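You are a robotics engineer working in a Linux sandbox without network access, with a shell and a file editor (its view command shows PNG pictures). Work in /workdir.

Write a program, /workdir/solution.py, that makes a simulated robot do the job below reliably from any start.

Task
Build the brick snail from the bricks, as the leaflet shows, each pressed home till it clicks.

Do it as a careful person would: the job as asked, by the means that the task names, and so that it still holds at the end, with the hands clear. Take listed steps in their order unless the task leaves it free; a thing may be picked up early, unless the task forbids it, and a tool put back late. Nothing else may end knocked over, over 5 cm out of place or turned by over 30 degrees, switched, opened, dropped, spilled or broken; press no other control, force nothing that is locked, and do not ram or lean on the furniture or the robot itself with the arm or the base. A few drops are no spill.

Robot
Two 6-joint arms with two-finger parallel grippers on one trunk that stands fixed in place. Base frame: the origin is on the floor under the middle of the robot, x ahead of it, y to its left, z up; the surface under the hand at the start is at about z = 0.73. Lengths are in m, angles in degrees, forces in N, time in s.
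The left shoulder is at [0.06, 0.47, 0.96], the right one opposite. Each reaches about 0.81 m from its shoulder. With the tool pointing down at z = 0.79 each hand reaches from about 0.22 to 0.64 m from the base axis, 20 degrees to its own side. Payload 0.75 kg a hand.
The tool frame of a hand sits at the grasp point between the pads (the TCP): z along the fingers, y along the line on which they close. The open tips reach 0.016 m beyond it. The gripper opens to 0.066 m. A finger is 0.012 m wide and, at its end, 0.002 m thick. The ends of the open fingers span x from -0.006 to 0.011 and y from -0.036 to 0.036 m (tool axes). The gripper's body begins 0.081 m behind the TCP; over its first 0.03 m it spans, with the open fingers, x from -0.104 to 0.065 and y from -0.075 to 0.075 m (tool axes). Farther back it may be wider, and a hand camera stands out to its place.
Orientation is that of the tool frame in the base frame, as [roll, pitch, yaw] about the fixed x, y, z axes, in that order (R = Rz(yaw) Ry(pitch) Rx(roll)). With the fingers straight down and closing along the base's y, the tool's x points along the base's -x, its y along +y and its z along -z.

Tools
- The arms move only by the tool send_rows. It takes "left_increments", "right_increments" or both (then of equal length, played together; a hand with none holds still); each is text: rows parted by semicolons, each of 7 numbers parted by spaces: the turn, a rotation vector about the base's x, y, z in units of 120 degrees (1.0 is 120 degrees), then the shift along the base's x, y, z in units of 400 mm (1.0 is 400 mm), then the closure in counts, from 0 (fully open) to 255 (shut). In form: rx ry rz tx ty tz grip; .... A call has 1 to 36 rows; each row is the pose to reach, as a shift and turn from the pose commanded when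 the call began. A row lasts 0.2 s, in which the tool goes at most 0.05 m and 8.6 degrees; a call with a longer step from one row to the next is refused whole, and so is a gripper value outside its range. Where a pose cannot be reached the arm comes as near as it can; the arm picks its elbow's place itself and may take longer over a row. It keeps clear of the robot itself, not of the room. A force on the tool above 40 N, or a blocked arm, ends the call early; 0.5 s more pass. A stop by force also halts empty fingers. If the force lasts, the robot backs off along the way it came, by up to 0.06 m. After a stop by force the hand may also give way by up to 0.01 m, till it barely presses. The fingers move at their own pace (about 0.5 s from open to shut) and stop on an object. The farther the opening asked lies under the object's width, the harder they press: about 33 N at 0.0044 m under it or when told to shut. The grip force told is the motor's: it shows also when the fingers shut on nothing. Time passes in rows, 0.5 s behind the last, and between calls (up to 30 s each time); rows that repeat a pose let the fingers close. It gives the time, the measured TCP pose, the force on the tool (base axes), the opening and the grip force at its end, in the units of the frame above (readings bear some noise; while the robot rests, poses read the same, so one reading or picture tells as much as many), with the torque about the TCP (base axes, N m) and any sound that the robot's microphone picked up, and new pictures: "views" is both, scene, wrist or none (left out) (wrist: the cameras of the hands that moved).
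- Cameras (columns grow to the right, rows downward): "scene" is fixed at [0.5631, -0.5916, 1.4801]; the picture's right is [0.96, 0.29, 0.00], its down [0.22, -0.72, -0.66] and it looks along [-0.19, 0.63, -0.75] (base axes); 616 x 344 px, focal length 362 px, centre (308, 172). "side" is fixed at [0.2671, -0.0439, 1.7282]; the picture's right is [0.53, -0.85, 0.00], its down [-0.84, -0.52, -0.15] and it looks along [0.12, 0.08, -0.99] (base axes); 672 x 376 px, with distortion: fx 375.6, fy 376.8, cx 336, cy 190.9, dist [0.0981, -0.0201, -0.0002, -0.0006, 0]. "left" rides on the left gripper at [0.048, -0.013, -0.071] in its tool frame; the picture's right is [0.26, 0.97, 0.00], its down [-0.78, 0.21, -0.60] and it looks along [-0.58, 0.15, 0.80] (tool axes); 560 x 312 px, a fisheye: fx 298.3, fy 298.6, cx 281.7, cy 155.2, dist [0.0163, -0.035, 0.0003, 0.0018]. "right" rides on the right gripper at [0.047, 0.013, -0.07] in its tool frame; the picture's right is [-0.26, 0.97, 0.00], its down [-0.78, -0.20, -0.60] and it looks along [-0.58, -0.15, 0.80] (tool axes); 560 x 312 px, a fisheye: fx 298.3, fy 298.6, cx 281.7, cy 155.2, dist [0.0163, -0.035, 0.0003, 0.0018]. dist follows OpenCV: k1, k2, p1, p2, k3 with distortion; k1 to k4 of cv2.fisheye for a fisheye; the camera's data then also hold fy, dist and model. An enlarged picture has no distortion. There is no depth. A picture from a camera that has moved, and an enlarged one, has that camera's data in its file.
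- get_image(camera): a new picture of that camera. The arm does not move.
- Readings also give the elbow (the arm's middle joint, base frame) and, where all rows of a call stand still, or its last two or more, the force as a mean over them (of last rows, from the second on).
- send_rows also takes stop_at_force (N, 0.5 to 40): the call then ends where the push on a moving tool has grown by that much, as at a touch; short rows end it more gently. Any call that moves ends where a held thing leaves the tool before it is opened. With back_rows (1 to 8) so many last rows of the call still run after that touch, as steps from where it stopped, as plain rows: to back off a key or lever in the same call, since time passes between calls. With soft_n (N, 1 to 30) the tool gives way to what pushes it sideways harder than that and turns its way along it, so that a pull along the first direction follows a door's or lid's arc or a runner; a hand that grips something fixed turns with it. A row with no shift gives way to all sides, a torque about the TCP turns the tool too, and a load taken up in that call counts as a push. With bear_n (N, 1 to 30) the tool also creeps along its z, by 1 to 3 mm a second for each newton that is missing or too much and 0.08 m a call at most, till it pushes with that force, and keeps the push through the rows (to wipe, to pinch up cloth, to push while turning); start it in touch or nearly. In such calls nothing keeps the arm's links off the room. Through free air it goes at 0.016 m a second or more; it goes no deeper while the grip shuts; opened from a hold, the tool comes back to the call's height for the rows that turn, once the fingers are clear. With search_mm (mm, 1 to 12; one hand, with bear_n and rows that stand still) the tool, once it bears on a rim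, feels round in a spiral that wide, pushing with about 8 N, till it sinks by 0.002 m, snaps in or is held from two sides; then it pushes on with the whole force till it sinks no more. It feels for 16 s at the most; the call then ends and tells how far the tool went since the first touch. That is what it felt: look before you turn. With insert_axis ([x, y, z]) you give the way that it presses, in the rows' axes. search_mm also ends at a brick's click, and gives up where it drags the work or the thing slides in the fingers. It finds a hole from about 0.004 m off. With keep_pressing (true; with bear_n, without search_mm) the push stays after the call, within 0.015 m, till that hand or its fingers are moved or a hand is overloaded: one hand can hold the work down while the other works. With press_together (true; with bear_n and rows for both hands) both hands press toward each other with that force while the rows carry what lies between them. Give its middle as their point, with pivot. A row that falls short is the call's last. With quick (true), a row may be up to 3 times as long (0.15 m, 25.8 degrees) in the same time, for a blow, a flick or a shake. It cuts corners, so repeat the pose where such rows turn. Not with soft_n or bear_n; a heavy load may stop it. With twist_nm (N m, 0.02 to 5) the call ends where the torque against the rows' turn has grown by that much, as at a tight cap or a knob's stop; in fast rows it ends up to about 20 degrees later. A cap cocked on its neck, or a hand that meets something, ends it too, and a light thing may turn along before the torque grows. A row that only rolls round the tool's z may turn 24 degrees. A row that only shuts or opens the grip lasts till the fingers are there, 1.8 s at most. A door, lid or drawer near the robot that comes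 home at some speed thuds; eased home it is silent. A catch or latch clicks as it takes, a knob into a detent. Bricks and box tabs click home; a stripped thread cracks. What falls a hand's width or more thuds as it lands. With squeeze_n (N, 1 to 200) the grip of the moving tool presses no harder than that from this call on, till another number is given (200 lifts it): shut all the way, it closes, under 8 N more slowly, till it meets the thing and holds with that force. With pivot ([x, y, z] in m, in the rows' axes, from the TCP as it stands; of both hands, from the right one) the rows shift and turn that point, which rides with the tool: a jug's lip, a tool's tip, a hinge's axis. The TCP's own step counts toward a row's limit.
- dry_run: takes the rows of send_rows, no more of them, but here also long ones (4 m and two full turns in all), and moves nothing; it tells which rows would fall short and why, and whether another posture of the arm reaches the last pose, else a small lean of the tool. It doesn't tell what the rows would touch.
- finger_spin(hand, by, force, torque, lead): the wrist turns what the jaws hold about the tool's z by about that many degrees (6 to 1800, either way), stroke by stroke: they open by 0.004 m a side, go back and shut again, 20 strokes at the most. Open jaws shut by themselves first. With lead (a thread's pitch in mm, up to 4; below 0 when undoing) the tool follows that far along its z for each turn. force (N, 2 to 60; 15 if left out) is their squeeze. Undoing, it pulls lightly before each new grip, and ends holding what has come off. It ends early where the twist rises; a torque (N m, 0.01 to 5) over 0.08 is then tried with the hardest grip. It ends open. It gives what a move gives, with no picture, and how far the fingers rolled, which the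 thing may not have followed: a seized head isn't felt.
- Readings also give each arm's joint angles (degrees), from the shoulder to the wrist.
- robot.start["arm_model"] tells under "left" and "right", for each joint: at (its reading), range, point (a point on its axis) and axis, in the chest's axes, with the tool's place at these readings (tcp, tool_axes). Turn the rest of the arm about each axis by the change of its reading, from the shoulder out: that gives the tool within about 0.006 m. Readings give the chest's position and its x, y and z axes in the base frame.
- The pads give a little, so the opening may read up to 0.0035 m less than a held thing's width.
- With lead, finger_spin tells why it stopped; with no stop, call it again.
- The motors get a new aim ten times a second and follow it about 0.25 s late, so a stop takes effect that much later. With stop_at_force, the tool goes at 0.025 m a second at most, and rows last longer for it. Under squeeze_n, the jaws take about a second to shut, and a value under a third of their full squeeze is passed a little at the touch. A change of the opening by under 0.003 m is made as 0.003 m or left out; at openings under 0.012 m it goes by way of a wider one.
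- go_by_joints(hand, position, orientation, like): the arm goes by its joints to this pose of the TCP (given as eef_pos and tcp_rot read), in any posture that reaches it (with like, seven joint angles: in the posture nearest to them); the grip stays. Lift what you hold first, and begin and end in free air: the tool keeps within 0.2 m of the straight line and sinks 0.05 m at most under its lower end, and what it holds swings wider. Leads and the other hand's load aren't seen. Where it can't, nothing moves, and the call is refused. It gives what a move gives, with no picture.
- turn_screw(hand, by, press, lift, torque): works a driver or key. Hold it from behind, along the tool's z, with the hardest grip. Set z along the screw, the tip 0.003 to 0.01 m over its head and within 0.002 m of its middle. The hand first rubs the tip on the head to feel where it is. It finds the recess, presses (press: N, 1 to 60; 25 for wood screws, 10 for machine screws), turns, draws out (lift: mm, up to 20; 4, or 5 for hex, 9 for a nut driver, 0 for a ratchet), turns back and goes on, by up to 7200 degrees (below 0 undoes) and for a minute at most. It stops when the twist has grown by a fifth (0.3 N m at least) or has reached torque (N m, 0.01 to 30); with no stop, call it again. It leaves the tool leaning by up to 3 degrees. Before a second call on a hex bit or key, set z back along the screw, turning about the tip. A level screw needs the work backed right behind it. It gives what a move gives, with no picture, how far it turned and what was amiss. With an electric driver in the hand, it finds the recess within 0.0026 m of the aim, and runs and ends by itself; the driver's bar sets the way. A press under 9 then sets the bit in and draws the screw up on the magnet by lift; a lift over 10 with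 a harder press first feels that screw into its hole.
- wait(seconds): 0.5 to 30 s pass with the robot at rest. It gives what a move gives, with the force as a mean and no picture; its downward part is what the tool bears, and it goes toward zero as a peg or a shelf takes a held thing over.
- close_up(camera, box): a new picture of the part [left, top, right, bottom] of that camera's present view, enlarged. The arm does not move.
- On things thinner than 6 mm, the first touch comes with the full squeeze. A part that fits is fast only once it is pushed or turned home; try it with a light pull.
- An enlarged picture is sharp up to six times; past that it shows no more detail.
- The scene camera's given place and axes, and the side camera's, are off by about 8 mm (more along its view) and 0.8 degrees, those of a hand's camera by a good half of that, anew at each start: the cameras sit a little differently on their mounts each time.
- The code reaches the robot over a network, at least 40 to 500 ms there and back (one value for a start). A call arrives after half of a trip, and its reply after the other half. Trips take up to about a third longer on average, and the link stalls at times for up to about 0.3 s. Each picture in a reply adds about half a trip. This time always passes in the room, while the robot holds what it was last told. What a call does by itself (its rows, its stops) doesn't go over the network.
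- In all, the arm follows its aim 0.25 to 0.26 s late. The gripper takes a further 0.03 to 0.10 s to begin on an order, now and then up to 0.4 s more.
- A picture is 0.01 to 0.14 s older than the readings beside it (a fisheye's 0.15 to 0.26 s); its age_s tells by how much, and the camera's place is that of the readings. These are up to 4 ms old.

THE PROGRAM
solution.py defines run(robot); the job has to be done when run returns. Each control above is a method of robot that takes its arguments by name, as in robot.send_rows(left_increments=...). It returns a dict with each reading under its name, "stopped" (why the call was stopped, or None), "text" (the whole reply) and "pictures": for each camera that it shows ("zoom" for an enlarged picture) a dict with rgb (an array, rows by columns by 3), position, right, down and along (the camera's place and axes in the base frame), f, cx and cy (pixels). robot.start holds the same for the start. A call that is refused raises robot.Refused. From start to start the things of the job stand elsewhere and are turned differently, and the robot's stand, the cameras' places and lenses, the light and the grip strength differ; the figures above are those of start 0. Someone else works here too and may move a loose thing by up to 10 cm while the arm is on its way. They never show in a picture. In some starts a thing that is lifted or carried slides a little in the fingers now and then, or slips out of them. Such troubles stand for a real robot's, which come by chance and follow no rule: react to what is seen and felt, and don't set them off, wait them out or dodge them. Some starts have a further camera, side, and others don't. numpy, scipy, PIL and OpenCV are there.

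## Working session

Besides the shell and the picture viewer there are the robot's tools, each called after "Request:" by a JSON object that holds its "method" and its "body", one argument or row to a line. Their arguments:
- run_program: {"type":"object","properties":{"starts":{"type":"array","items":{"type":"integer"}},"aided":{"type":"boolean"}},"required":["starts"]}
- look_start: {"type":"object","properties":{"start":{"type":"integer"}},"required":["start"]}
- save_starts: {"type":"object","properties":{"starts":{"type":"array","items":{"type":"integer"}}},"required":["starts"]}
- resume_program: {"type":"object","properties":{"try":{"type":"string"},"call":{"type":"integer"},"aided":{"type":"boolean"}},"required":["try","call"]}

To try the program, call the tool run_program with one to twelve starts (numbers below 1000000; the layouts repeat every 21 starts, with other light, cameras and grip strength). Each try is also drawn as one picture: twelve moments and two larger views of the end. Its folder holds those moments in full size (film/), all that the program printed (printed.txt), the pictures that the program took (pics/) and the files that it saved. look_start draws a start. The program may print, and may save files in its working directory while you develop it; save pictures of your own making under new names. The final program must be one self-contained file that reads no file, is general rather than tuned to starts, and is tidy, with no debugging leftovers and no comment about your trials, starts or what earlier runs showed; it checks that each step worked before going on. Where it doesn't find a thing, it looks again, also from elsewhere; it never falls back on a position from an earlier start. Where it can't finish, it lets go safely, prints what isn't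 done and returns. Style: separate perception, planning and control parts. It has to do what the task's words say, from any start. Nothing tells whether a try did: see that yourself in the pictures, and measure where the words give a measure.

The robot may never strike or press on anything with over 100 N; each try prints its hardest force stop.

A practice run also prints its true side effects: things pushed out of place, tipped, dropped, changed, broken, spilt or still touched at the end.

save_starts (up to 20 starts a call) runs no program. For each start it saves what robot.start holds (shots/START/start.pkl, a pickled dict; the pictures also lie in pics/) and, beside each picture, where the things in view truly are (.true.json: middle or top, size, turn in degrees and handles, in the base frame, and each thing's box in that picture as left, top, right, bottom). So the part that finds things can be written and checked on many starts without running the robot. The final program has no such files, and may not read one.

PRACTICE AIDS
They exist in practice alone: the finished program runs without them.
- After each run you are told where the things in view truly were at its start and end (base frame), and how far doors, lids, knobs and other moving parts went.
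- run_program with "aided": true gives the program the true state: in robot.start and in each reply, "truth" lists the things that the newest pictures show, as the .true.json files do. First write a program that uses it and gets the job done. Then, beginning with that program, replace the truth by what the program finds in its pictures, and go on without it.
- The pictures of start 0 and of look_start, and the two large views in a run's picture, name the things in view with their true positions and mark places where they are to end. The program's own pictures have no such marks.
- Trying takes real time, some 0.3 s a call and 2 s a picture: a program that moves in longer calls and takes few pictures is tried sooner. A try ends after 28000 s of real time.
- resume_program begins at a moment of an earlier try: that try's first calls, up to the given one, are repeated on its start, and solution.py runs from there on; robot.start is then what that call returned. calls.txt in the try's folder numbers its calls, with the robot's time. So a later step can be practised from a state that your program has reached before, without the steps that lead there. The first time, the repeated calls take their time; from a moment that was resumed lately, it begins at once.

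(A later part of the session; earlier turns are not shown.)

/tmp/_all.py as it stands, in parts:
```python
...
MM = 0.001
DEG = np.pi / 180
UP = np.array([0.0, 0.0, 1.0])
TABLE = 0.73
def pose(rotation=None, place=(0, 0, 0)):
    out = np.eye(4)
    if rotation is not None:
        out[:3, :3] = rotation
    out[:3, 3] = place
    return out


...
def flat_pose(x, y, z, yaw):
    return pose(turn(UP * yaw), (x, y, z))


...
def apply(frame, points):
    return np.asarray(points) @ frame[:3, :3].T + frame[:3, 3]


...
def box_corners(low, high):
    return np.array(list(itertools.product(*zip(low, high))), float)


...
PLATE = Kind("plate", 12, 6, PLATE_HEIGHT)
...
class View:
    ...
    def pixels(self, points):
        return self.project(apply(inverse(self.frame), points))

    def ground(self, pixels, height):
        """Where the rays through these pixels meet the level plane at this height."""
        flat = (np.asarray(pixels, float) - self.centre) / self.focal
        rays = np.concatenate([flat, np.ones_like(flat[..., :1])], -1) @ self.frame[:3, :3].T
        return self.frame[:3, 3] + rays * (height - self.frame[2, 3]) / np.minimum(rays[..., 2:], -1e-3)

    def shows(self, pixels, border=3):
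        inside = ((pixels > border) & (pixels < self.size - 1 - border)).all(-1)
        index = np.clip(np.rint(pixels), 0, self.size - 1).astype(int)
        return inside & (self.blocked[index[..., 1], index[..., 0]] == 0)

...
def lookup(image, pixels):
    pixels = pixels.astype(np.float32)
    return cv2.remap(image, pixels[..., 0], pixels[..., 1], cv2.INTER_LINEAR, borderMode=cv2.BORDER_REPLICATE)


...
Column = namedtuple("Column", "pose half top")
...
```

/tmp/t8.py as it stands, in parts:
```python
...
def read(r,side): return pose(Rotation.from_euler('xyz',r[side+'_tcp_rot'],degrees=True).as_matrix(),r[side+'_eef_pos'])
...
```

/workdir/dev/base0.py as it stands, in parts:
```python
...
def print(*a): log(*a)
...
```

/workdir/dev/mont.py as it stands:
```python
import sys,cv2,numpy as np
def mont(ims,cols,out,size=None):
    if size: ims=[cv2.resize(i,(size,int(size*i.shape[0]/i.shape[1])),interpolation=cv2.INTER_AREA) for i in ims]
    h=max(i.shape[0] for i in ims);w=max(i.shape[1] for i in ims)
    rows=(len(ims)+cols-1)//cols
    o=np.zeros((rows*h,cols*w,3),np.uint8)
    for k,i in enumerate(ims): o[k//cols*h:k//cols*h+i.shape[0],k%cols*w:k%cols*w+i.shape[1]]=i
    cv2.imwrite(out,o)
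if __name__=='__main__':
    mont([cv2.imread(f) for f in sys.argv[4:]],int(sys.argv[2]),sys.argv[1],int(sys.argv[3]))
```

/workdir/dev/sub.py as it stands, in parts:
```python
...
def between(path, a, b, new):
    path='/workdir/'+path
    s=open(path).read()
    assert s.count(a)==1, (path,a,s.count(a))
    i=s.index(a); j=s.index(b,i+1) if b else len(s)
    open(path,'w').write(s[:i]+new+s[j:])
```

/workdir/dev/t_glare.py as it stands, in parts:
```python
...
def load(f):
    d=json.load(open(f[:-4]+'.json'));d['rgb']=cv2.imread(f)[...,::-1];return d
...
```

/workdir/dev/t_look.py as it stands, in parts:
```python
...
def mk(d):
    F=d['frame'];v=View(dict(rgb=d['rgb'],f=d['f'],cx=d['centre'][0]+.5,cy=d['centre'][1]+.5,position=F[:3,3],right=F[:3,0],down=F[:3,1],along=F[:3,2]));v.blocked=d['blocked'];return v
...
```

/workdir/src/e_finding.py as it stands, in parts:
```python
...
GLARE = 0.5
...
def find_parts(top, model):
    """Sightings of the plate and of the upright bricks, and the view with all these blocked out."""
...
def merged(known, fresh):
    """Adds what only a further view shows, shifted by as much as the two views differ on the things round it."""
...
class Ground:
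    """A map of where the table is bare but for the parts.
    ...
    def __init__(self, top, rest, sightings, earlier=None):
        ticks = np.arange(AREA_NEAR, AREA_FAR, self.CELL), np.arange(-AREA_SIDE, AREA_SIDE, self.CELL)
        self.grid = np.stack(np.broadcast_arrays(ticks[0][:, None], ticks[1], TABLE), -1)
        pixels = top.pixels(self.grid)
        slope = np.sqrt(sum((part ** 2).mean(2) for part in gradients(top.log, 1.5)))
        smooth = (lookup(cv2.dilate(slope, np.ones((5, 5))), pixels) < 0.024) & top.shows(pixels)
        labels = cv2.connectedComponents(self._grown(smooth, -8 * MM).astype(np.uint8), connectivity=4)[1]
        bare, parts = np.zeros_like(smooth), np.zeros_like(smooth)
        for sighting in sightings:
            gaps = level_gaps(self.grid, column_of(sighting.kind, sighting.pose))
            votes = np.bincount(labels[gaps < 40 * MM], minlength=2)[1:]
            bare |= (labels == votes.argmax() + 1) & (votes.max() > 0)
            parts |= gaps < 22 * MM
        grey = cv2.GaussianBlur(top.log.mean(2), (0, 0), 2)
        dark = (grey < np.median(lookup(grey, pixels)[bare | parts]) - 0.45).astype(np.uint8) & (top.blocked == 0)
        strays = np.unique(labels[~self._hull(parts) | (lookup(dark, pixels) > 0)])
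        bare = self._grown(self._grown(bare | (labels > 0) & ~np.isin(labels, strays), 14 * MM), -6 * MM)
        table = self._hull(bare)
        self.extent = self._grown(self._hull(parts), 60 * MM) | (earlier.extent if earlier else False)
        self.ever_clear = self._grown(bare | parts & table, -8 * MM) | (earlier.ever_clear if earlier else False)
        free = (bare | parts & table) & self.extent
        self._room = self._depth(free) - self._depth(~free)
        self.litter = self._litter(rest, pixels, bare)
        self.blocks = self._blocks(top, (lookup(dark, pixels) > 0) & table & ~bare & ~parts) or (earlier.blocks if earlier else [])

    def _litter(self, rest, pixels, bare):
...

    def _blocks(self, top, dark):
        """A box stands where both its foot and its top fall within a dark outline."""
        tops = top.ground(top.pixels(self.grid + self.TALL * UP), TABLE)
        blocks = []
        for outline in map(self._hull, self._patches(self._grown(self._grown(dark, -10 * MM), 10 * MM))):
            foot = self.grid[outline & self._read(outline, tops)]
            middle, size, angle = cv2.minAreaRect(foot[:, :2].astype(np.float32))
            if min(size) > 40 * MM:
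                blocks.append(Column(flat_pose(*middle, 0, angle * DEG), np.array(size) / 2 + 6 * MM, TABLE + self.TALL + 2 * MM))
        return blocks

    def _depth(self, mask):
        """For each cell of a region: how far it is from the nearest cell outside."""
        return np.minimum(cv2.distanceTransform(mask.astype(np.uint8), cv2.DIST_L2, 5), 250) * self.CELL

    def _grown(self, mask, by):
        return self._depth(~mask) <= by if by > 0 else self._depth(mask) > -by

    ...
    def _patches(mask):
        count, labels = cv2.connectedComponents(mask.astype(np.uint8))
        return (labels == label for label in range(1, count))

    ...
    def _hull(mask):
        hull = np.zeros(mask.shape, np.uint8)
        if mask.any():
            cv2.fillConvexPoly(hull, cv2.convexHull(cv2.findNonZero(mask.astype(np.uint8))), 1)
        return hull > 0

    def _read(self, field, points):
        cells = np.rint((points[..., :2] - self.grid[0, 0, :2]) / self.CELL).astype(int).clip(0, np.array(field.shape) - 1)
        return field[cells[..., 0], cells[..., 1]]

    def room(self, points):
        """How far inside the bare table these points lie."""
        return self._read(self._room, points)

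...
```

```bash
cd /workdir && cat src/c_tracking.py src/d_hand_eye.py; cat dev/t_look.py dev/t_litter.py dev/lib.py dev/sub.py
```

```text
# ======================================================================================
# Perception: fitting a known shape to the edges in a picture.
# ======================================================================================

GOOD_FIT, FAIR_FIT = 0.56, 0.48

Fit = namedtuple("Fit", "pose score stud_score count information")


class View:
    """An undistorted picture. `frame` is the camera's pose, as well as it is known.

    In glare a stud's rim need not be lighter than its ground; `glare` is how much such an edge counts.
    """

    def __init__(self, picture, glare=0.0):
        self.glare = glare
        self.rgb = np.ascontiguousarray(picture["rgb"][..., :3], np.uint8)
        self.focal = float(picture["f"])
        self.centre = np.array([picture["cx"], picture["cy"]]) - 0.5
        axes = np.array([picture["right"], picture["down"], picture["along"]], float).T
        self.frame = pose(Rotation.from_matrix(axes).as_matrix(), picture["position"])
        self.size = np.array(self.rgb.shape[1::-1])
        self.blocked = np.zeros(self.rgb.shape[:2], np.uint8)

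    @cached_property
    def log(self):
        return np.log(self.rgb.astype(np.float32) + 10)

    @cached_property
    def slopes(self):
        """The picture's gradients, as shares of the brightness round about."""
        level = cv2.GaussianBlur(self.rgb.astype(np.float32), (0, 0), 4) + 10
        return [slope / level for slope in gradients(self.rgb.astype(np.float32), 0.8)]

    def rays(self):
        """The matrix that turns a pixel (u, v, 1) into its direction in the base frame."""
        return self.frame[:3, :3] @ np.c_[np.eye(3, 2), np.r_[-self.centre, self.focal]]

    def project(self, points):
        """Pixels of points that are given in the camera's frame."""
        return points[..., :2] / np.maximum(points[..., 2:], 1e-4) * self.focal + self.centre

    def pixels(self, points):
        return self.project(apply(inverse(self.frame), points))

    def ground(self, pixels, height):
        """Where the rays through these pixels meet the level plane at this height."""
        flat = (np.asarray(pixels, float) - self.centre) / self.focal
        rays = np.concatenate([flat, np.ones_like(flat[..., :1])], -1) @ self.frame[:3, :3].T
        return self.frame[:3, 3] + rays * (height - self.frame[2, 3]) / np.minimum(rays[..., 2:], -1e-3)

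    def shows(self, pixels, border=3):
        inside = ((pixels > border) & (pixels < self.size - 1 - border)).all(-1)
        index = np.clip(np.rint(pixels), 0, self.size - 1).astype(int)
        return inside & (self.blocked[index[..., 1], index[..., 0]] == 0)

    def block(self, corners, grow=0):
        """Marks the outline of a convex body, given in the camera's frame, as out of sight."""
        outline = cv2.convexHull(np.clip(self.project(corners), -2e4, 2e4).astype(np.int32))
        cv2.fillConvexPoly(self.blocked, outline, 1)
        if grow:
            cv2.polylines(self.blocked, [outline], True, 1, 2 * grow)


def gradients(image, blur):
    soft = cv2.GaussianBlur(image, (0, 0), blur)
    return [cv2.Sobel(soft, cv2.CV_32F, *order, scale=0.125) for order in ((1, 0), (0, 1))]


def lookup(image, pixels):
    pixels = pixels.astype(np.float32)
    return cv2.remap(image, pixels[..., 0], pixels[..., 1], cv2.INTER_LINEAR, borderMode=cv2.BORDER_REPLICATE)


Edges = namedtuple("Edges", "point along polarity")


def edges_in_sight(view, bodies, frame, screens=()):
    """Edge points of a rigid group of (shape, pose) at `frame` in the camera's frame.

    `screens` are further (shape, pose in the camera's frame) that may hide them.
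    """
    placed = [(shape, frame @ place) for shape, place in bodies]
    found = []
    for k, ((shape, place), (_, seen)) in enumerate(zip(bodies, placed)):
        keep = np.flatnonzero(shape.facing(inverse(seen)[:3, 3]))
        points = apply(seen, shape.point[keep])
        free = view.shows(view.project(points)) & (points[:, 2] > 0.01)
        keep, points = keep[free], points[free]
        others = [(other, -0.3 * MM) for other in placed[:k] + placed[k + 1:]] + [(s, 1.5 * MM) for s in screens]
        for (other, at), margin in others:
            back = inverse(at)
            free = ~other.hides(back[:3, 3], apply(back, points), margin)
            keep, points = keep[free], points[free]
        lit = shape.face_a[keep] @ (view.frame @ seen)[2, :3] > 0.7
        found.append((apply(place, shape.point[keep]), shape.along[keep] @ place[:3, :3].T, shape.polarity[keep] * lit))
    return Edges(*map(np.concatenate, zip(*found)))


def edge_normals(view, points, along):
    """Pixels of edge points and the unit normals there; on a rim they point outward."""
    pixels = view.project(points)
    tangent = unit(view.project(points + 1e-4 * along) - pixels)
    return pixels, np.c_[-tangent[:, 1], tangent[:, 0]]


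def edge_candidates(view, pixels, normals, polarity, reach, count=4):
    """The strongest edges along each normal: their offsets in pixels and their weights."""
    steps = np.arange(-int(reach) - 2, int(reach) + 3)
    spots = pixels[:, None] + steps[None, :, None] * normals[:, None]
    gx, gy = (lookup(slope, spots) for slope in view.slopes)
    nx, ny = normals[:, 0, None, None], normals[:, 1, None, None]
    across, sideways = gx * nx + gy * ny, gy * nx - gx * ny
    size = np.sqrt((across ** 2).mean(2))
    strength = np.where(polarity[:, None] != 0, np.maximum(across.mean(2) * polarity[:, None], view.glare * size), size)
    clean = strength - 1.2 * np.sqrt((sideways ** 2).mean(2))
    before, at, after = strength[:, :-2], strength[:, 1:-1], strength[:, 2:]
    peak = np.where((at > before) & (at >= after), np.maximum(clean[:, 1:-1] - 0.004, 0), 0)
    offset = steps[1:-1] + 0.5 * (before - after) / np.minimum(before + after - 2 * at, -1e-6)
    best = np.argsort(-peak, axis=1)[:, :count]
    peak = np.take_along_axis(peak, best, 1)
    return np.where(peak > 0, np.take_along_axis(offset, best, 1), 0), peak / (peak + 0.03)


def edge_support(gaps, weights, width):
    """For each edge point, from 0 to 1: how clearly the picture has an edge there."""
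    return (np.sqrt(weights) * np.exp(-0.5 * (gaps / (1.5 * width)) ** 2)).max(1)


def spread(frame, across=30 * MM, upward=30 * MM, tilt=15 * DEG, yaw=30 * DEG):
    """Information matrix of a guess at `frame`, from how far it may be off in its own axes."""
    axes = np.kron(np.eye(2), frame[:3, :3])
    return axes @ np.diag(np.array([across, across, upward, tilt, tilt, yaw]) ** -2.0) @ axes.T


def refine(view, bodies, frame, slack=2 * MM, prior=None, screens=()):
    """Moves a rigid group, in the camera's frame, until its edges lie on those in the picture."""
    anchor, stiffness = prior or (frame, spread(frame))
    information = np.zeros((6, 6))
    edges = edges_in_sight(view, bodies, frame, screens)
    if len(edges.point) < 12:
        return Fit(frame, 0.0, 0.0, 0, information)
    scale = view.focal / np.median(apply(frame, edges.point)[:, 2])
    finest = max(0.7, 0.12 * MM * scale)
    for width in np.geomspace(max(slack * scale / 2, finest), finest, 4):
        pixels, normals = edge_normals(view, apply(frame, edges.point), edges.along @ frame[:3, :3].T)
        offsets, weights = edge_candidates(view, pixels, normals, edges.polarity, 2.5 * width + 1)
        for _ in range(4):
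            points = apply(frame, edges.point)
            gaps = offsets - ((view.project(points) - pixels) * normals).sum(1)[:, None]
            belief = weights * np.exp(-0.5 * (gaps / width) ** 2)
            share = belief / (belief.sum(1, keepdims=True) + 0.15)
            depth = points[:, 2:]
            pull = np.c_[normals, -(normals * points[:, :2]).sum(1, keepdims=True) / depth] * view.focal / depth
            jacobian = np.c_[pull, np.cross(points - frame[:3, 3], pull)] / (2 * width)
            information = jacobian.T @ (jacobian * share.sum(1, keepdims=True))
            push = jacobian.T @ (share * gaps).sum(1) / (2 * width) + stiffness @ difference(anchor, frame)
            frame = nudged(frame, np.linalg.solve(information + stiffness, push))
    support = edge_support(gaps, weights, finest)
    holes = edges.polarity > 0
    return Fit(frame, support.mean(), support[holes].mean() if holes.any() else 0.0, len(support), information)


def evidence(view, bodies, frame, screens=()):
    """How much the picture speaks for a group at exactly this pose in the camera's frame."""
    edges = edges_in_sight(view, bodies, frame, screens)
    if len(edges.point) < 12:
        return 0.0
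    points = apply(frame, edges.point)
    width = max(0.8, 0.15 * MM * view.focal / np.median(points[:, 2]))
    pixels, normals = edge_normals(view, points, edges.along @ frame[:3, :3].T)
    return (edge_support(*edge_candidates(view, pixels, normals, edges.polarity, 3 * width), width) - 0.38).sum()


def count_studs(view, bodies, frame, guess, screens=()):
    """A plate fits nearly as well some studs further on. Returns the one of these poses that fits best."""
    def merit(other):
        return evidence(view, bodies, other, screens) - apart(view.frame @ other, guess) / (4 * MM)

    while True:
        steps = itertools.product((-PITCH, 0, PITCH), repeat=2)
        best = max((frame @ shift(*step) for step in steps), key=merit)
        if np.allclose(best, frame):
            return frame
        frame = best


class Search:
    """Slides shapes over a top view of the picture round one spot, to find where their edges fit."""

    BINS = 16

    def __init__(self, view, spot, radius, extent, grain):
        self.view, self.spot, self.grain = view, np.array(spot, float), grain
        self.steps = int(radius / grain) + 1
        self.middle = self.steps + int(extent / grain) + 2
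        ticks = np.arange(-2 * self.middle, 2 * self.middle + 2) * grain / 2 - grain / 4
        grid = np.stack([*np.meshgrid(ticks, ticks), np.zeros((len(ticks),) * 2)], -1)
        pixels = view.pixels(grid + self.spot)
        top = cv2.resize(lookup(view.log, pixels), None, fx=0.5, fy=0.5, interpolation=cv2.INTER_AREA)
        self.maps = self._responses(top, view.shows(pixels[::2, ::2]))

    def _responses(self, top, valid):
        """For each direction: how much like a rim (signed) and like any edge each pixel is."""
        gx, gy = gradients(top, 0.6)
        maps = np.empty((2, self.BINS, *valid.shape), np.float32)
        for k in range(self.BINS // 2):
            cos, sin = np.float32([np.cos(2 * np.pi * k / self.BINS), np.sin(2 * np.pi * k / self.BINS)])
            across = gx * cos + gy * sin
            penalty = 0.7 * np.sqrt(((gy * cos - gx * sin) ** 2).mean(2)) + 0.004
            rise, size = across.mean(2), np.sqrt((across ** 2).mean(2))
            for slot, raw in (((1, k), rise), ((1, k + self.BINS // 2), -rise), ((0, k), size)):
                raw = np.maximum(np.maximum(raw, self.view.glare * size) - penalty, 0)
                maps[slot] = cv2.GaussianBlur(np.where(valid, raw / (raw + 0.05), np.float32(0.15)), (0, 0), 0.7)
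            maps[0, k + self.BINS // 2] = maps[0, k]
        return maps

    def best(self, bodies, frame, screens=(), most=260):
        """The best level shift of a group that is guessed at `frame` (base frame): score and pose."""
        view = self.view
        seen = inverse(view.frame) @ frame
        edges = edges_in_sight(view, bodies, seen, screens)
        if len(edges.point) < 12:
            return 0.0, frame
        pick = np.random.default_rng(0).permutation(len(edges.point))[:most]
        points, along, polarity = (field[pick] for field in edges)
        start, ahead = (view.ground(view.project(apply(seen, p)), self.spot[2]) for p in (points, points + 1e-4 * along))
        angle = np.arctan2(*(ahead - start)[:, 1::-1].T) - np.pi / 2 + np.pi * (polarity < 0)
        bins = np.rint(angle / (2 * np.pi) * self.BINS).astype(int) % self.BINS
        cells = np.rint((start - self.spot)[:, :2] / self.grain).astype(int) + self.middle - self.steps
        width = 2 * self.steps + 1
        total = np.zeros((width, width), np.float32)
        for (u, v), k, signed in zip(np.clip(cells, 0, 2 * (self.middle - self.steps)), bins, polarity != 0):
            total += self.maps[int(signed), k, v:v + width, u:u + width]
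        v, u = np.unravel_index(total.argmax(), total.shape)
        return total[v, u] / len(bins), shift((u - self.steps) * self.grain, (v - self.steps) * self.grain) @ frame


# ======================================================================================
# Perception: the hand in its own camera.
# ======================================================================================

FINGER_TIP = 16 * MM
FINGER_WEDGE = MM * np.array([(5.2, 0, 16), (-5.2, 0, 16), (-24.8, 5.3, -40), (-24.8, 26.1, -40), (16.2, 26.1, -40)])
FINGER_KNUCKLE = MM * np.array([(13.9 + 11.6 * np.cos(a), y, -52.2 + 11.6 * np.sin(a))
                                for a in np.arange(12) * np.pi / 6 for y in (4.4, 23.6)])
FINGER_ROOT = MM * box_corners((-25, 3, -58), (10, 27, -40))


def on_fingers(points, opening):
    """Points of one finger, placed on both, in the tool's frame."""
    return [(points + (0, opening / 2, 0)) * (1, side, 1) for side in (1, -1)]


def block_fingers(view, mount, opening):
    for part in (FINGER_WEDGE, FINGER_KNUCKLE, FINGER_ROOT):
        for corners in on_fingers(part, opening):
            view.block(apply(inverse(mount), corners), grow=3)


def finger_outline(view, mount, opening):
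    """Points on the outline of the finger ends (camera frame) and the outward normals in the picture."""
    points, normals = [], []
    for corners in on_fingers(FINGER_WEDGE, opening):
        corners = apply(inverse(mount), corners)
        pixels = view.project(corners)
        ring = ConvexHull(pixels).vertices
        for i, j in zip(ring, np.roll(ring, -1)):
            if min(i, j) < 2:
                i, j = sorted((i, j))
                normal = unit(pixels[j] - pixels[i])[::-1] * (1, -1)
                normal *= np.sign(normal @ (pixels[i] - pixels.mean(0)))
                for share in np.linspace(0.1, 0.9, 10) if j < 2 else np.linspace(0.02, 0.4, 20):
                    points.append(corners[i] + share * (corners[j] - corners[i]))
                    normals.append(normal)
    return np.array(points), np.array(normals)


def fit_mount(views, mount, opening):
    """The camera's true place on the hand, from the outline of the dark fingers, and how well the worse one fits.

    Of views from several places the brightest pixels are taken, so that dark things behind drop out.
    """
    view = views[0]
    grey = np.max([other.rgb.mean(2) for other in views], axis=0).astype(np.float32)
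    grey /= np.median(grey[:len(grey) // 2])
    for step, blur in ((2.5 * MM, 3.5), (0.6 * MM, 1.5), (0.15 * MM, 0.8)):
        points, normals = finger_outline(view, mount, opening)
        offsets = np.array(list(itertools.product(range(-9, 10), repeat=3))) * step
        pixels = view.project(points - offsets[:, None])
        gx, gy = (lookup(slope, pixels) for slope in gradients(grey, blur))
        rise = gx * normals[:, 0] + gy * normals[:, 1] - np.abs(gy * normals[:, 0] - gx * normals[:, 1])
        scores = rise / (np.abs(rise) + 0.1 / blur)
        best = scores.mean(1).argmax()
        mount = mount @ shift(*offsets[best])
    return mount, min(half.mean() for half in np.array_split(scores[best], 2))


def between_the_pads(seen, kind):
    """The pose in the tool's frame that a part takes when the pads shut on it."""
    if kind is PLATE:
        return seen
    if kind is ROUND:
        across = unit(np.array([0, 1, 0]) - seen[1, 2] * seen[:3, 2])
    else:
        across = max((sign * axis for axis in seen[:3, :3].T for sign in (1, -1)), key=lambda axis: axis[1])
    middle = apply(seen, UP * (kind.height + STUD_HEIGHT) / 2)
    return shift(middle[0], 0, middle[2]) @ pose(turn(np.cross(across, (0, 1, 0)))) @ shift(*-middle) @ seen


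def fit_held(view, kind, mount, held, expected):
    """Fits a brick in the fingers. If it has slid, other places along the pads are tried."""
    def attempt(guess):
        start = inverse(mount) @ guess
        prior = start, spread(start, 3 * MM, 3 * MM, 3 * DEG, 3 * DEG)
        return refine(view, kind.alone, refine(view, kind.alone, start, 2.5 * MM, prior).pose, 0.7 * MM, prior)

    best = attempt(held)
    if best.score < max(expected, 0.5):
        slides = itertools.product((-6, -3, 0, 3, 6), (-3, 0, 3, 6), (-20, -10, 0, 10, 20))
        others = [attempt(pose(turn((0, tilt * DEG, 0)), (x * MM, 0, z * MM)) @ held) for x, z, tilt in slides]
        better = [fit for fit in others if fit.score > best.score + 0.04]
        best = max([best] + better, key=lambda fit: (fit.score - 0.3) * fit.count)
    return best


def offset_from(target, brick, kind):
    """How far the worst stud of a brick is off to the side of its target, and how high the brick stands."""
    relative = inverse(target) @ brick
    return np.linalg.norm((apply(relative, kind.sockets) - kind.sockets)[:, :2], axis=1).max(), relative[2, 3]


def hangs_on(view, model, brick, target, screens):
    """Whether the plate has come up with a brick that was lifted off `target`; poses in the camera's frame."""
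    tilts = [(0, 0, 0), (4, 0, 0), (-4, 0, 0), (0, 4, 0), (0, -4, 0)]
    guesses = [brick @ pose(turn(np.array(tilt) * DEG), -3 * MM * UP) @ inverse(target) for tilt in tilts]
    fit = max((refine(view, model, guess, 3 * MM, screens=screens) for guess in guesses), key=lambda fit: fit.score)
    log('    hang? %.2f' % fit.score, fmt(difference(inverse(fit.pose) @ brick, target))) #D
    return fit.score > 0.5 and norm(difference(brick, fit.pose @ target)[:3]) < 6 * MM


def misfit(view, model, plate, place):
    """How far a built brick stands above its place, with the plate at this pose in the camera's frame."""
    screens = [(kind, plate @ at) for kind, at in model if at is not place.pose]
    fits = []
    for rise in np.arange(0, 4.6, 1.5) * MM:
        guess = plate @ raised(place.pose, rise)
        prior = guess, spread(guess, 0.4 * MM, 2 * MM, 1.5 * DEG, 0.5 * DEG)
        fits.append(refine(view, place.kind.alone, guess, 0.8 * MM, prior, screens))
    fit = max(fits, key=lambda fit: fit.score)
    log('    misfit', place, '%.2f n%d' % (fit.score, fit.count), fmt(difference(inverse(plate) @ fit.pose, place.pose))) #D
    return apply(inverse(plate @ place.pose) @ fit.pose, place.kind.sockets)[:, 2].max() if fit.score > 0.44 else np.inf
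exec(open('/workdir/dev/lib.py').read())
def mk(d):
    F=d['frame'];v=View(dict(rgb=d['rgb'],f=d['f'],cx=d['centre'][0]+.5,cy=d['centre'][1]+.5,position=F[:3,3],right=F[:3,0],down=F[:3,1],along=F[:3,2]));v.blocked=d['blocked'];return v
if __name__=='__main__':
  for s in sys.argv[1:]:
    looks=pickle.load(open(f'runs/040_start{s}/looks.pkl','rb'));res={}
    for k,d in looks.items():
        top=from_above([mk(d)]);t=time.time();f=find_parts(top,PLATE.alone)
        res[k]=[(KINDS.index(x.kind),x.pose,x.tint,x.score) for x in f]
    pickle.dump(res,open(f'/tmp/look_{s}.pkl','wb'))
exec(open('/workdir/dev/lib.py').read())
def groups(run):
    out=[];last=None
    for p in sorted(glob.glob(run+'/pics/*_zoom.png'),key=lambda p:int(os.path.basename(p).split('_')[0])):
        j=json.load(open(p[:-4]+'.json'))
        if j['position'][2]<1.25: last=None;continue
        if last!=j['position']: out.append([])
        out[-1].append(p);last=j['position']
    return out
def model_at(run,k):
    n=0;c=0
    for l in open(run+'/log.txt'):
        if 'SURVEY' in l and ' of ' in l:
            pass
    return None
def one(a):
    run,g,n=a
    top=from_above([View(load_pic(p)) for p in g]);model=PLATE.alone+[(b.kind,b.pose) for b in LEAFLET[:n]]
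    f,rest=find_parts(top,model)
    G=Ground(top,rest,f);im=np.ascontiguousarray(top.rgb[...,::-1]).copy();im[rest.blocked>0]//=2
    for l in G.litter:
        p=tuple(top.pixels(l.spot).astype(int));cv2.circle(im,p,30,(255,0,255),3);cv2.putText(im,','.join(c[0:3] for c in TINTS if norm(l.tint-TINTS[c])<.7),p,0,1,(0,0,255),2)
    for b in G.blocks: cv2.polylines(im,[cv2.convexHull(top.pixels(apply(b.pose,box_corners((*-b.half,TABLE),(*b.half,TABLE)))).astype(np.int32))],True,(0,255,0),3)
    return im
if __name__=='__main__':
    A=[]
    for a in sys.argv[1:]:
        run,k,n=a.split(':');G=groups('runs/'+run);print(run,len(G),[len(g) for g in G]);A.append(('runs/'+run,G[int(k)],int(n)))
    from multiprocessing import Pool
    with Pool(2) as pool: mont(pool.map(one,A),2,'/tmp/m.jpg',900)
import glob,sys,pickle,json,time,os
src=''.join(open(f).read() for f in sorted(glob.glob('/workdir/src/[a-y]_*.py')))
open('/tmp/_all.py','w').write(src)
exec(compile(src,'/tmp/_all.py','exec'))
sys.path.insert(0,'/workdir')
from dev.mont import mont
np.set_printoptions(precision=3,suppress=True,linewidth=200)
def log(*a): pass
def save(*a): pass
def kind_of(name):
    if 'plate' in name: return PLATE
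    if 'sloped' in name: return SLOPE
    if 'round' in name: return ROUND
    for k,v in (('by-two',TWO),('by-three',THREE),('by-four',FOUR)):
        if k in name: return v
def true_pose(t):
    return flat_pose(t['centre'][0],t['centre'][1],t['foot_top_z'][0],t['yaw']*DEG)
def draw(view,bodies,frame,img=None,col=(0,255,255),screens=(),k=1):
    if img is None: img=cv2.resize(np.ascontiguousarray(view.rgb[...,::-1]),None,fx=k,fy=k,interpolation=cv2.INTER_CUBIC)
    e=edges_in_sight(view,bodies,frame,screens)
    for p in view.project(apply(frame,e.point)):
        p=(p+.5)*k-.5
        cv2.circle(img,tuple(np.rint(p*16).astype(int)),14,col,-1,cv2.LINE_AA,4)
    return img
def fmt(d): return '[%6.1f %6.1f %6.1f | %5.1f %5.1f %5.1f]'%(*(d[:3]/MM),*(d[3:]/DEG))
from dev.plot import plot
BGR=dict(yellow=(0,190,240),red=(0,0,220),white=(200,200,200),blue=(220,60,0),black=(0,0,0),green=(60,160,40))
def draw_layout(L,title='',k=450,extra=()):
    im=np.full((int(.7*k),int(1.1*k),3),255,np.uint8)
    P=lambda p:np.rint(np.stack([(.58-p[...,1])*k,(.82-p[...,0])*k],-1)).astype(np.int32)
    g=L.ground.grid[::2,::2].reshape(-1,3)
    for p in P(g[L.ground.room(g)>0]): cv2.circle(im,tuple(p),3,(225,240,245),-1)
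    for p in P(g[L.ground.gap(g)<=0]): cv2.circle(im,tuple(p),2,(90,90,90),-1)
    for y in(.47,-.47):
        for r in(.57,.70): cv2.circle(im,tuple(P(np.array([.06,y]))),int(r*k),(180,180,180),1)
    def box(c,col,th=-1):
        q=P(apply(c.pose,box_corners((*-c.half,0),(*c.half,0))))
        cv2.drawContours(im,[cv2.convexHull(q)],-1,col,th)
    for p in [L.plate]+L.loose: box(column_of(p.kind,p.pose),BGR[p.colour])
    for b in L.built: box(column_of(b.kind,L.plate.pose@b.pose),BGR[b.colour])
    for c in extra: box(c,(255,0,255),1)
    cv2.putText(im,title,(5,15),0,.5,(0,0,0));return im
def load_pic(path):
    d=json.load(open(path[:-4]+'.json'));d['rgb']=cv2.imread(path)[...,::-1];return d
def nominal_mount(s,side):
    d=pickle.load(open(f'/workdir/shots/{s}/start.pkl','rb'))
    tool=pose(Rotation.from_euler('xyz',d[side+'_tcp_rot'],degrees=True).as_matrix(),d[side+'_eef_pos'])
    return inverse(tool)@View(d['pictures'][side]).frame
def draw_fingers(v,mount,opening,img=None,col=(0,255,255)):
    if img is None: img=np.ascontiguousarray(v.rgb[...,::-1]).copy()
    for p in v.project(finger_outline(v,mount,opening)[0]): cv2.circle(img,tuple(np.rint(p*16).astype(int)),16,col,-1,cv2.LINE_AA,4)
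    return img
def draw_top(*a): pass
KINDS=[TWO,THREE,FOUR,SLOPE,ROUND,PLATE]
def load_ck(path):
    state=pickle.load(open(path,'rb'));d=pickle.load(open('/workdir/shots/0/start.pkl','rb'))
    C=[Chain(d['arm_model'][s],shift(0,0,.96)) for s in('left','right')]
    for c,g in zip(C,state['gives']): c.bias=g[2]
    L=Layout();L.plate=Piece('green',PLATE,state['plate']);L.built=[LEAFLET[k] for k in state['built']]
    L.loose=[Piece(c,KINDS[k],p) for c,k,p in state['loose']];G=L.ground=Ground.__new__(Ground)
    G.__dict__.update({k:(v.astype(np.float32) if v.dtype!=bool else v) for k,v in state['ground'].items()})
    G.grid=np.stack(np.broadcast_arrays(np.arange(AREA_NEAR,AREA_FAR,G.CELL)[:,None],np.arange(-AREA_SIDE,AREA_SIDE,G.CELL),TABLE),-1)
    G.blocks=[Column(*b) for b in state.get('blocks',[])];G.litter=[]
    return C,(None if state['builder'] is None else C[state['builder']]),L
def sub(path, a, b):
    path='/workdir/'+path
    s=open(path).read()
    assert s.count(a)==1, (path,a,s.count(a))
    open(path,'w').write(s.replace(a,b))
def between(path, a, b, new):
    path='/workdir/'+path
    s=open(path).read()
    assert s.count(a)==1, (path,a,s.count(a))
    i=s.index(a); j=s.index(b,i+1) if b else len(s)
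    open(path,'w').write(s[:i]+new+s[j:])
```

```bash
cd /workdir && timeout 560 python3 dev/t_stray.py '037*/sv_*' '039*/sv_*' | cut -c1-220
```

```text
037_12/sv_017 yellow 2x4 brick T[(0, 0.742)] -> 0 z0.726 | w132 s0.82 n297 t0 c0.1 ; w44 s0.51 n329 t0 c0.1 ; w39 s0.51 n291 t0 c0.1 6s
037_12/sv_033 yellow 2x2 slope T[(0, 0.742)] -> 0 z0.728 | w47 s0.65 n163 t0 c0.0 ; w9 s0.49 n91 t143 c0.1 5s
037_12/sv_036 yellow 2x2 slope T[(0, 0.742)] -> None | w-89 s0.53 n110 t95 c0.0 ; w-90 s0.68 n77 t86 c0.0 ; w-92 s0.58 n64 t139 c0.1 7s
037_12/sv_064 red 2x3 brick T[(0, 0.742)] -> 1 z0.729 | w102 s0.72 n291 t1 c0.1 5s
037_12/sv_096 white 2x2 brick T[(0, 0.742)] -> 0 z0.728 | w84 s0.73 n230 t0 c0.3 ; w27 s0.64 n102 t89 c0.2 ; w24 s0.50 n174 t178 c0.3 3s
037_12/sv_116 white 2x2 brick T[(0, 0.742)] -> 1 z0.727 | w49 s0.57 n230 t1 c0.3 4s
037_12/sv_126 red 2x2 slope T[(0, 0.742)] -> 0 z0.728 | w54 s0.70 n163 t0 c0.1 ; w13 s0.55 n72 t125 c0.1 ; w13 s0.49 n98 t137 c0.1 6s
037_12/sv_144 black round T[(0, 0.742), (0, 0.752)] -> 5 z0.739 | w17 s0.58 n77 t5 c0.6 ; w17 s0.60 n63 t4 c0.5 ; w10 s0.51 n61 t174 c0.6 3s
037_12/sv_201 black round T[(180, 0.742)] -> 178 z0.728 | w30 s0.85 n62 t178 c0.5 ; w16 s0.56 n77 t13 c0.5 ; w15 s0.54 n78 t81 c0.4 3s
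037_12/sv_204 black round T[(0, 0.742)] -> None | w-2 s0.61 n34 t157 c0.7 ; w-4 s0.48 n37 t10 c0.7 ; w-5 s0.62 n27 t23 c0.7 3s
037_12/sv_205 black round T[(0, 0.742)] -> None |  2s
037_13/sv_005 yellow 2x4 brick T[(12, 0.748)] -> 12 z0.730 | w114 s0.66 n394 t12 c0.1 8s
037_13/sv_009 yellow 2x4 brick T[(84, 0.763), (0, 0.742)] -> 179 z0.731 | w139 s0.87 n279 t179 c0.0 ; w56 s0.55 n279 t88 c0.0 ; w39 s0.52 n261 t179 c0.0 6s
037_13/sv_017 yellow 2x4 brick T[(90, 0.762), (0, 0.742)] -> 89 z0.730 | w141 s0.72 n394 t89 c0.0 ; w22 s0.52 n138 t90 c0.0 ; w20 s0.50 n138 t89 c0.0 6s
037_13/sv_021 yellow 2x4 brick T[(90, 0.762), (0, 0.742)] -> None |  6s
037_13/sv_022 yellow 2x4 brick T[(90, 0.762), (0, 0.742)] -> 90 z0.731 | w43 s0.82 n97 t90 c0.0 ; w20 s0.54 n128 t90 c0.0 ; w18 s0.50 n135 t88 c0.0 5s
037_13/sv_024 yellow 2x4 brick T[(90, 0.762), (0, 0.742)] -> 89 z0.730 | w57 s0.78 n100 t89 c0.0 ; w37 s0.64 n138 t89 c0.0 ; w37 s0.64 n138 t89 c0.0 5s
037_13/sv_026 yellow 2x4 brick T[(90, 0.762), (0, 0.742)] -> 90 z0.730 | w52 s0.74 n138 t90 c0.0 ; w23 s0.51 n138 t90 c0.0 ; w19 s0.51 n138 t89 c0.0 6s
037_13/sv_041 yellow 2x4 brick T[(0, 0.752)] -> 0 z0.742 | w169 s0.81 n379 t0 c0.1 ; w85 s0.59 n374 t0 c0.1 ; w84 s0.58 n394 t0 c0.0 7s
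037_13/sv_063 white 2x3 brick T[(0, 0.771)] -> 0 z0.762 | w118 s0.74 n312 t0 c0.1 ; w-33 s0.53 n77 t100 c0.7 ; w-34 s0.53 n77 t79 c0.7 7s
037_13/sv_079 blue 2x4 brick T[(0, 0.791)] -> 0 z0.777 | w119 s0.67 n383 t0 c0.1 ; w49 s0.51 n317 t1 c0.1 8s
037_13/sv_115 yellow 2x3 brick T[(0, 0.742)] -> 0 z0.729 | w108 s0.74 n291 t0 c0.0 ; w46 s0.53 n291 t78 c0.0 ; w33 s0.52 n217 t179 c0.0 6s
037_13/sv_125 black round T[(90, 0.738)] -> None | w-6 s0.54 n45 t71 c0.9 ; w-8 s0.48 n34 t107 c0.9 ; w-9 s0.49 n46 t94 c0.9 2s
037_13/sv_126 black round T[(90, 0.738)] -> None |  2s
037_13/sv_158 black round T[(90, 0.738)] -> 89 z0.727 | w23 s0.73 n61 t89 c0.2 ; w22 s0.73 n62 t89 c0.2 ; w4 s0.54 n34 t122 c0.2 2s
037_13/sv_170 black round T[(90, 0.738)] -> 88 z0.725 | w22 s0.65 n78 t88 c0.2 ; w21 s0.64 n77 t87 c0.2 2s
037_13/sv_178 black round T[(90, 0.738)] -> 90 z0.724 | w18 s0.77 n46 t90 c0.2 ; w17 s0.75 n46 t89 c0.2 ; w10 s0.58 n45 t105 c0.2 2s
037_8/sv_015 yellow 2x4 brick T[(0, 0.752)] -> 0 z0.740 | w187 s0.84 n394 t0 c0.1 ; w93 s0.63 n364 t0 c0.1 ; w84 s0.58 n394 t0 c0.1 7s
037_8/sv_023 yellow 2x2 slope T[(0, 0.742)] -> 0 z0.731 | w53 s0.70 n158 t0 c0.1 ; w22 s0.60 n94 t102 c0.1 ; w18 s0.49 n72 t102 c0.1 5s
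037_8/sv_034 red 2x3 brick T[(0, 0.742)] -> 0 z0.731 | w113 s0.73 n312 t0 c0.0 ; w33 s0.49 n291 t0 c0.0 ; w29 s0.49 n238 t179 c0.0 5s
037_8/sv_046 white 2x3 brick T[(163, 0.745)] -> 160 z0.729 | w88 s0.73 n238 t160 c0.0 6s
037_8/sv_064 white 2x3 brick T[(90, 0.746)] -> 89 z0.729 | w37 s0.80 n88 t89 c0.1 ; w28 s0.59 n120 t88 c0.1 ; w27 s0.59 n120 t91 c0.1 6s
037_8/sv_077 yellow 2x2 brick T[(90, 0.746)] -> 90 z0.729 | w70 s0.75 n174 t90 c0.0 3s
037_8/sv_090 blue 2x4 brick T[(177, 0.743)] -> 177 z0.730 | w111 s0.86 n226 t177 c0.0 ; w44 s0.63 n197 t174 c0.0 ; w34 s0.73 n83 t103 c0.0 11s
037_8/sv_117 white 2x2 brick T[(0, 0.742)] -> 1 z0.727 | w72 s0.68 n230 t1 c0.0 3s
037_8/sv_126 red 2x2 slope T[(0, 0.742)] -> 60 z0.735 | w16 s0.50 n92 t60 c0.1 ; w13 s0.51 n93 t75 c0.1 ; w9 s0.49 n73 t136 c0.1 7s
037_8/sv_137 yellow 2x3 brick T[(0, 0.742)] -> 1 z0.721 | w105 s0.70 n312 t1 c0.0 ; w43 s0.49 n291 t78 c0.0 ; w38 s0.53 n238 t178 c0.0 7s
037_8/sv_156 black round T[(90, 0.738)] -> 90 z0.726 | w33 s0.79 n78 t90 c0.1 ; w32 s0.78 n78 t90 c0.1 ; w14 s0.59 n62 t69 c0.2 3s
039_217/sv_044 yellow 2x2 slope T[] -> None | w-55 s0.48 n70 t103 c0.0 ; w-59 s0.56 n64 t93 c0.1 ; w-80 s0.64 n98 t77 c0.1 7s
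039_217/sv_045 yellow 2x2 slope T[] -> None | w-52 s0.50 n91 t111 c0.1 ; w-54 s0.63 n94 t109 c0.0 ; w-57 s0.55 n51 t103 c0.0 7s
039_217/sv_057 yellow 2x2 slope T[] -> None |  5s
039_217/sv_058 yellow 2x2 slope T[] -> None |  5s
039_217/sv_060 yellow 2x2 slope T[] -> None |  5s
039_217/sv_061 yellow 2x2 slope T[] -> None |  5s
```

```bash
cd /workdir && python3 dev/mont.py /tmp/m.jpg 3 600 /tmp/sv/037_start8_sv_126.jpg /tmp/sv/037_start12_sv_036.jpg /tmp/sv/037_start12_sv_204.jpg /tmp/sv/037_start13_sv_021.jpg /tmp/sv/037_start13_sv_125.jpg /tmp/sv/039_start217_sv_044.jpg; ls /tmp/sv | head -5
```

```text
037_start12_sv_017.jpg
037_start12_sv_033.jpg
037_start12_sv_036.jpg
037_start12_sv_064.jpg
037_start12_sv_096.jpg
```

View /tmp/m.jpg

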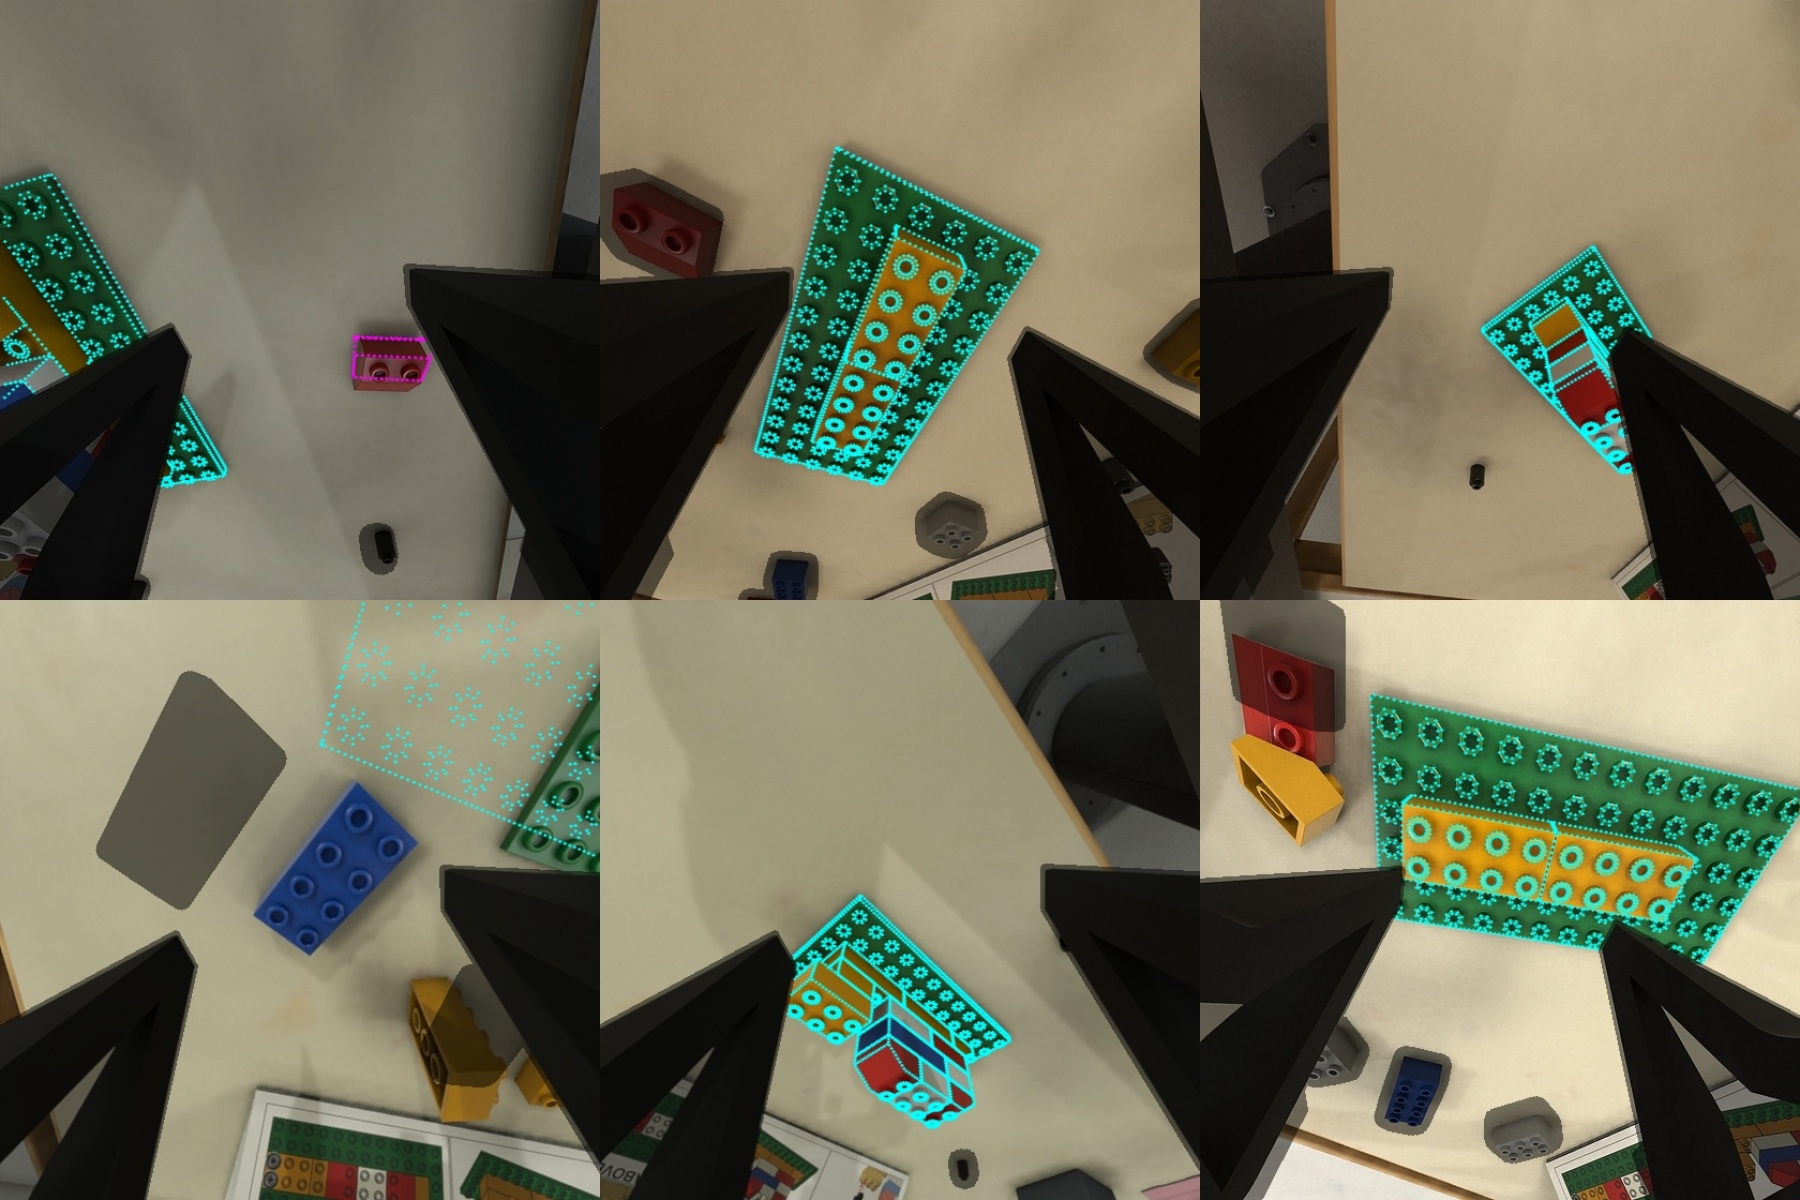

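```bash
cd /workdir && cat > dev/t_box.py <<'EOF'
exec(open('/workdir/dev/t_look.py').read().split("if __name__")[0])
def one(s):
    P=sorted(glob.glob(f'runs/041_start{s}/top_*.pkl'));tops=[]
    for p in P:
        v=mk(pickle.load(open(p,'rb')));v.glare=GLARE;tops.append(v)
    S=[];V=[]
    for t in tops:
        f,rest=find_parts(t,PLATE.alone);V.append((len(f),t,rest));S=merged(S,f)
    _,top,rest=max(V,key=lambda v:v[0]);G=Ground(top,rest,S)
    im=np.ascontiguousarray(top.rgb[...,::-1]).copy();im[top.blocked>0]//=2
    g=G.grid[::2,::2].reshape(-1,3)
    for p in top.pixels(g[G.room(g)>0]): cv2.circle(im,tuple(p.astype(int)),1,(255,255,0),-1)
    for l in G.litter:
        p=tuple(top.pixels(l.spot).astype(int));cv2.circle(im,p,30,(255,0,255),3)
    for b in G.blocks: cv2.polylines(im,[cv2.convexHull(top.pixels(apply(b.pose,box_corners((*-b.half,TABLE),(*b.half,TABLE)))).astype(np.int32))],True,(0,255,0),3)
    print(s,len(tops),[v[0] for v in V],[(b.pose[:2,3],b.half) for b in G.blocks],flush=True)
    cv2.putText(im,s,(20,60),0,2,(0,0,255),3)
    return im
if __name__=='__main__':
    from multiprocessing import Pool
    with Pool(2) as pool: mont(pool.map(one,sys.argv[1:]),2,'/tmp/m.jpg',900)
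EOF
timeout 560 python3 dev/t_box.py 17 23 24 219 32 25 28 36
```

```text
17 1 [15] [(array([0.48, 0.44]), array([0.088, 0.058]))]
23 1 [15] [(array([0.538, 0.274]), array([0.03, 0.06]))]
24 1 [15] [(array([0.482, 0.456]), array([0.076, 0.056]))]
219 1 [15] [(array([0.52, 0.36]), array([0.058, 0.032]))]
25 1 [15] [(array([0.492, 0.372]), array([0.068, 0.062]))]
32 1 [15] []
28 1 [15] [(array([0.564, 0.49 ]), array([0.038, 0.038]))]
36 1 [15] [(array([0.48 , 0.472]), array([0.06 , 0.058]))]
```

View /tmp/m.jpg

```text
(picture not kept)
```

```bash
cd /workdir && cat > /tmp/ed.py <<'EOF'
import sys;sys.path.insert(0,'/workdir')
from dev.sub import sub,between
sub('src/e_finding.py','''        self.blocks = self._blocks(top, (lookup(dark, pixels) > 0) & table & ~bare & ~parts) or (earlier.blocks if earlier else [])
''','''        covered = table & ~bare & ~parts
        self.blocks = self._blocks(top, covered, covered & (lookup(dark, pixels) > 0)) or (earlier.blocks if earlier else [])
''')
between('src/e_finding.py','    def _blocks(self','    def _depth(','''    def _blocks(self, top, covered, dark):
        """A box stands where its foot, and its top if that shows, fall within a dark patch and the label beside it."""
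        tops = top.pixels(self.grid + self.TALL * UP)
        blocks = []
        for patch in self._patches(self._grown(self._grown(dark, -10 * MM), 10 * MM)):
            outline = self._hull(patch | self._grown(self._grown(covered, -14 * MM), 10 * MM) & self._grown(patch, 50 * MM))
            foot = self.grid[outline & (self._read(outline, top.ground(tops, TABLE)) | ~top.shows(tops))]
            middle, size, angle = cv2.minAreaRect(foot[:, :2].astype(np.float32))
            if min(size) > 40 * MM:
                blocks.append(Column(flat_pose(*middle, 0, angle * DEG), np.array(size) / 2 + 6 * MM, TABLE + self.TALL + 2 * MM))
        return blocks

''')
EOF
python3 /tmp/ed.py; timeout 560 python3 dev/t_box.py 17 23 24 219 32 25 28 36
```

```text
23 1 [15] [(array([0.596, 0.366]), array([0.138, 0.116])), (array([ 0.722, -0.246]), array([0.13, 0.08])), (array([ 0.726, -0.12 ]), array([0.116, 0.076])), (array([0.726, 0.01 ]), array([0.066, 0.032])), (array([0.742, 0.058]), array([0.066, 0.048])), (array([ 0.762, -0.052]), array([0.064, 0.04 ]))]
17 1 [15] [(array([0.522, 0.442]), array([0.1 , 0.09])), (array([ 0.694, -0.172]), array([0.092, 0.116])), (array([ 0.7  , -0.042]), array([0.114, 0.094])), (array([0.736, 0.006]), array([0.062, 0.066])), (array([ 0.768, -0.016]), array([0.064, 0.034]))]
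219 1 [15] [(array([0.55 , 0.428]), array([0.12, 0.1 ])), (array([ 0.732, -0.128]), array([0.128, 0.07 ])), (array([ 0.732, -0.004]), array([0.07 , 0.116])), (array([0.764, 0.062]), array([0.062, 0.038]))]
24 1 [15] [(array([0.518, 0.456]), array([0.076, 0.092])), (array([ 0.7  , -0.112]), array([0.09 , 0.132])), (array([0.698, 0.   ]), array([0.126, 0.079])), (array([0.748, 0.086]), array([0.054, 0.066])), (array([0.766, 0.082]), array([0.036, 0.074])), (array([0.768, 0.23 ]), array([0.034, 0.066]))]
25 1 [15] [(array([0.492, 0.374]), array([0.07 , 0.062])), (array([ 0.688, -0.277]), array([0.067, 0.127])), (array([ 0.682, -0.148]), array([0.068, 0.108])), (array([0.719, 0.042]), array([0.08, 0.07]))]
32 1 [15] [(array([0.418, 0.454]), array([0.04, 0.05])), (array([ 0.656, -0.122]), array([0.086, 0.082]))]
28 1 [15] [(array([0.544, 0.492]), array([0.04 , 0.058])), (array([ 0.736, -0.114]), array([0.13 , 0.066])), (array([0.736, 0.026]), array([0.114, 0.066]))]
36 1 [15] [(array([0.478, 0.472]), array([0.06, 0.06])), (array([ 0.636, -0.048]), array([0.061, 0.108])), (array([0.711, 0.114]), array([0.069, 0.088]))]
```

View /tmp/m.jpg

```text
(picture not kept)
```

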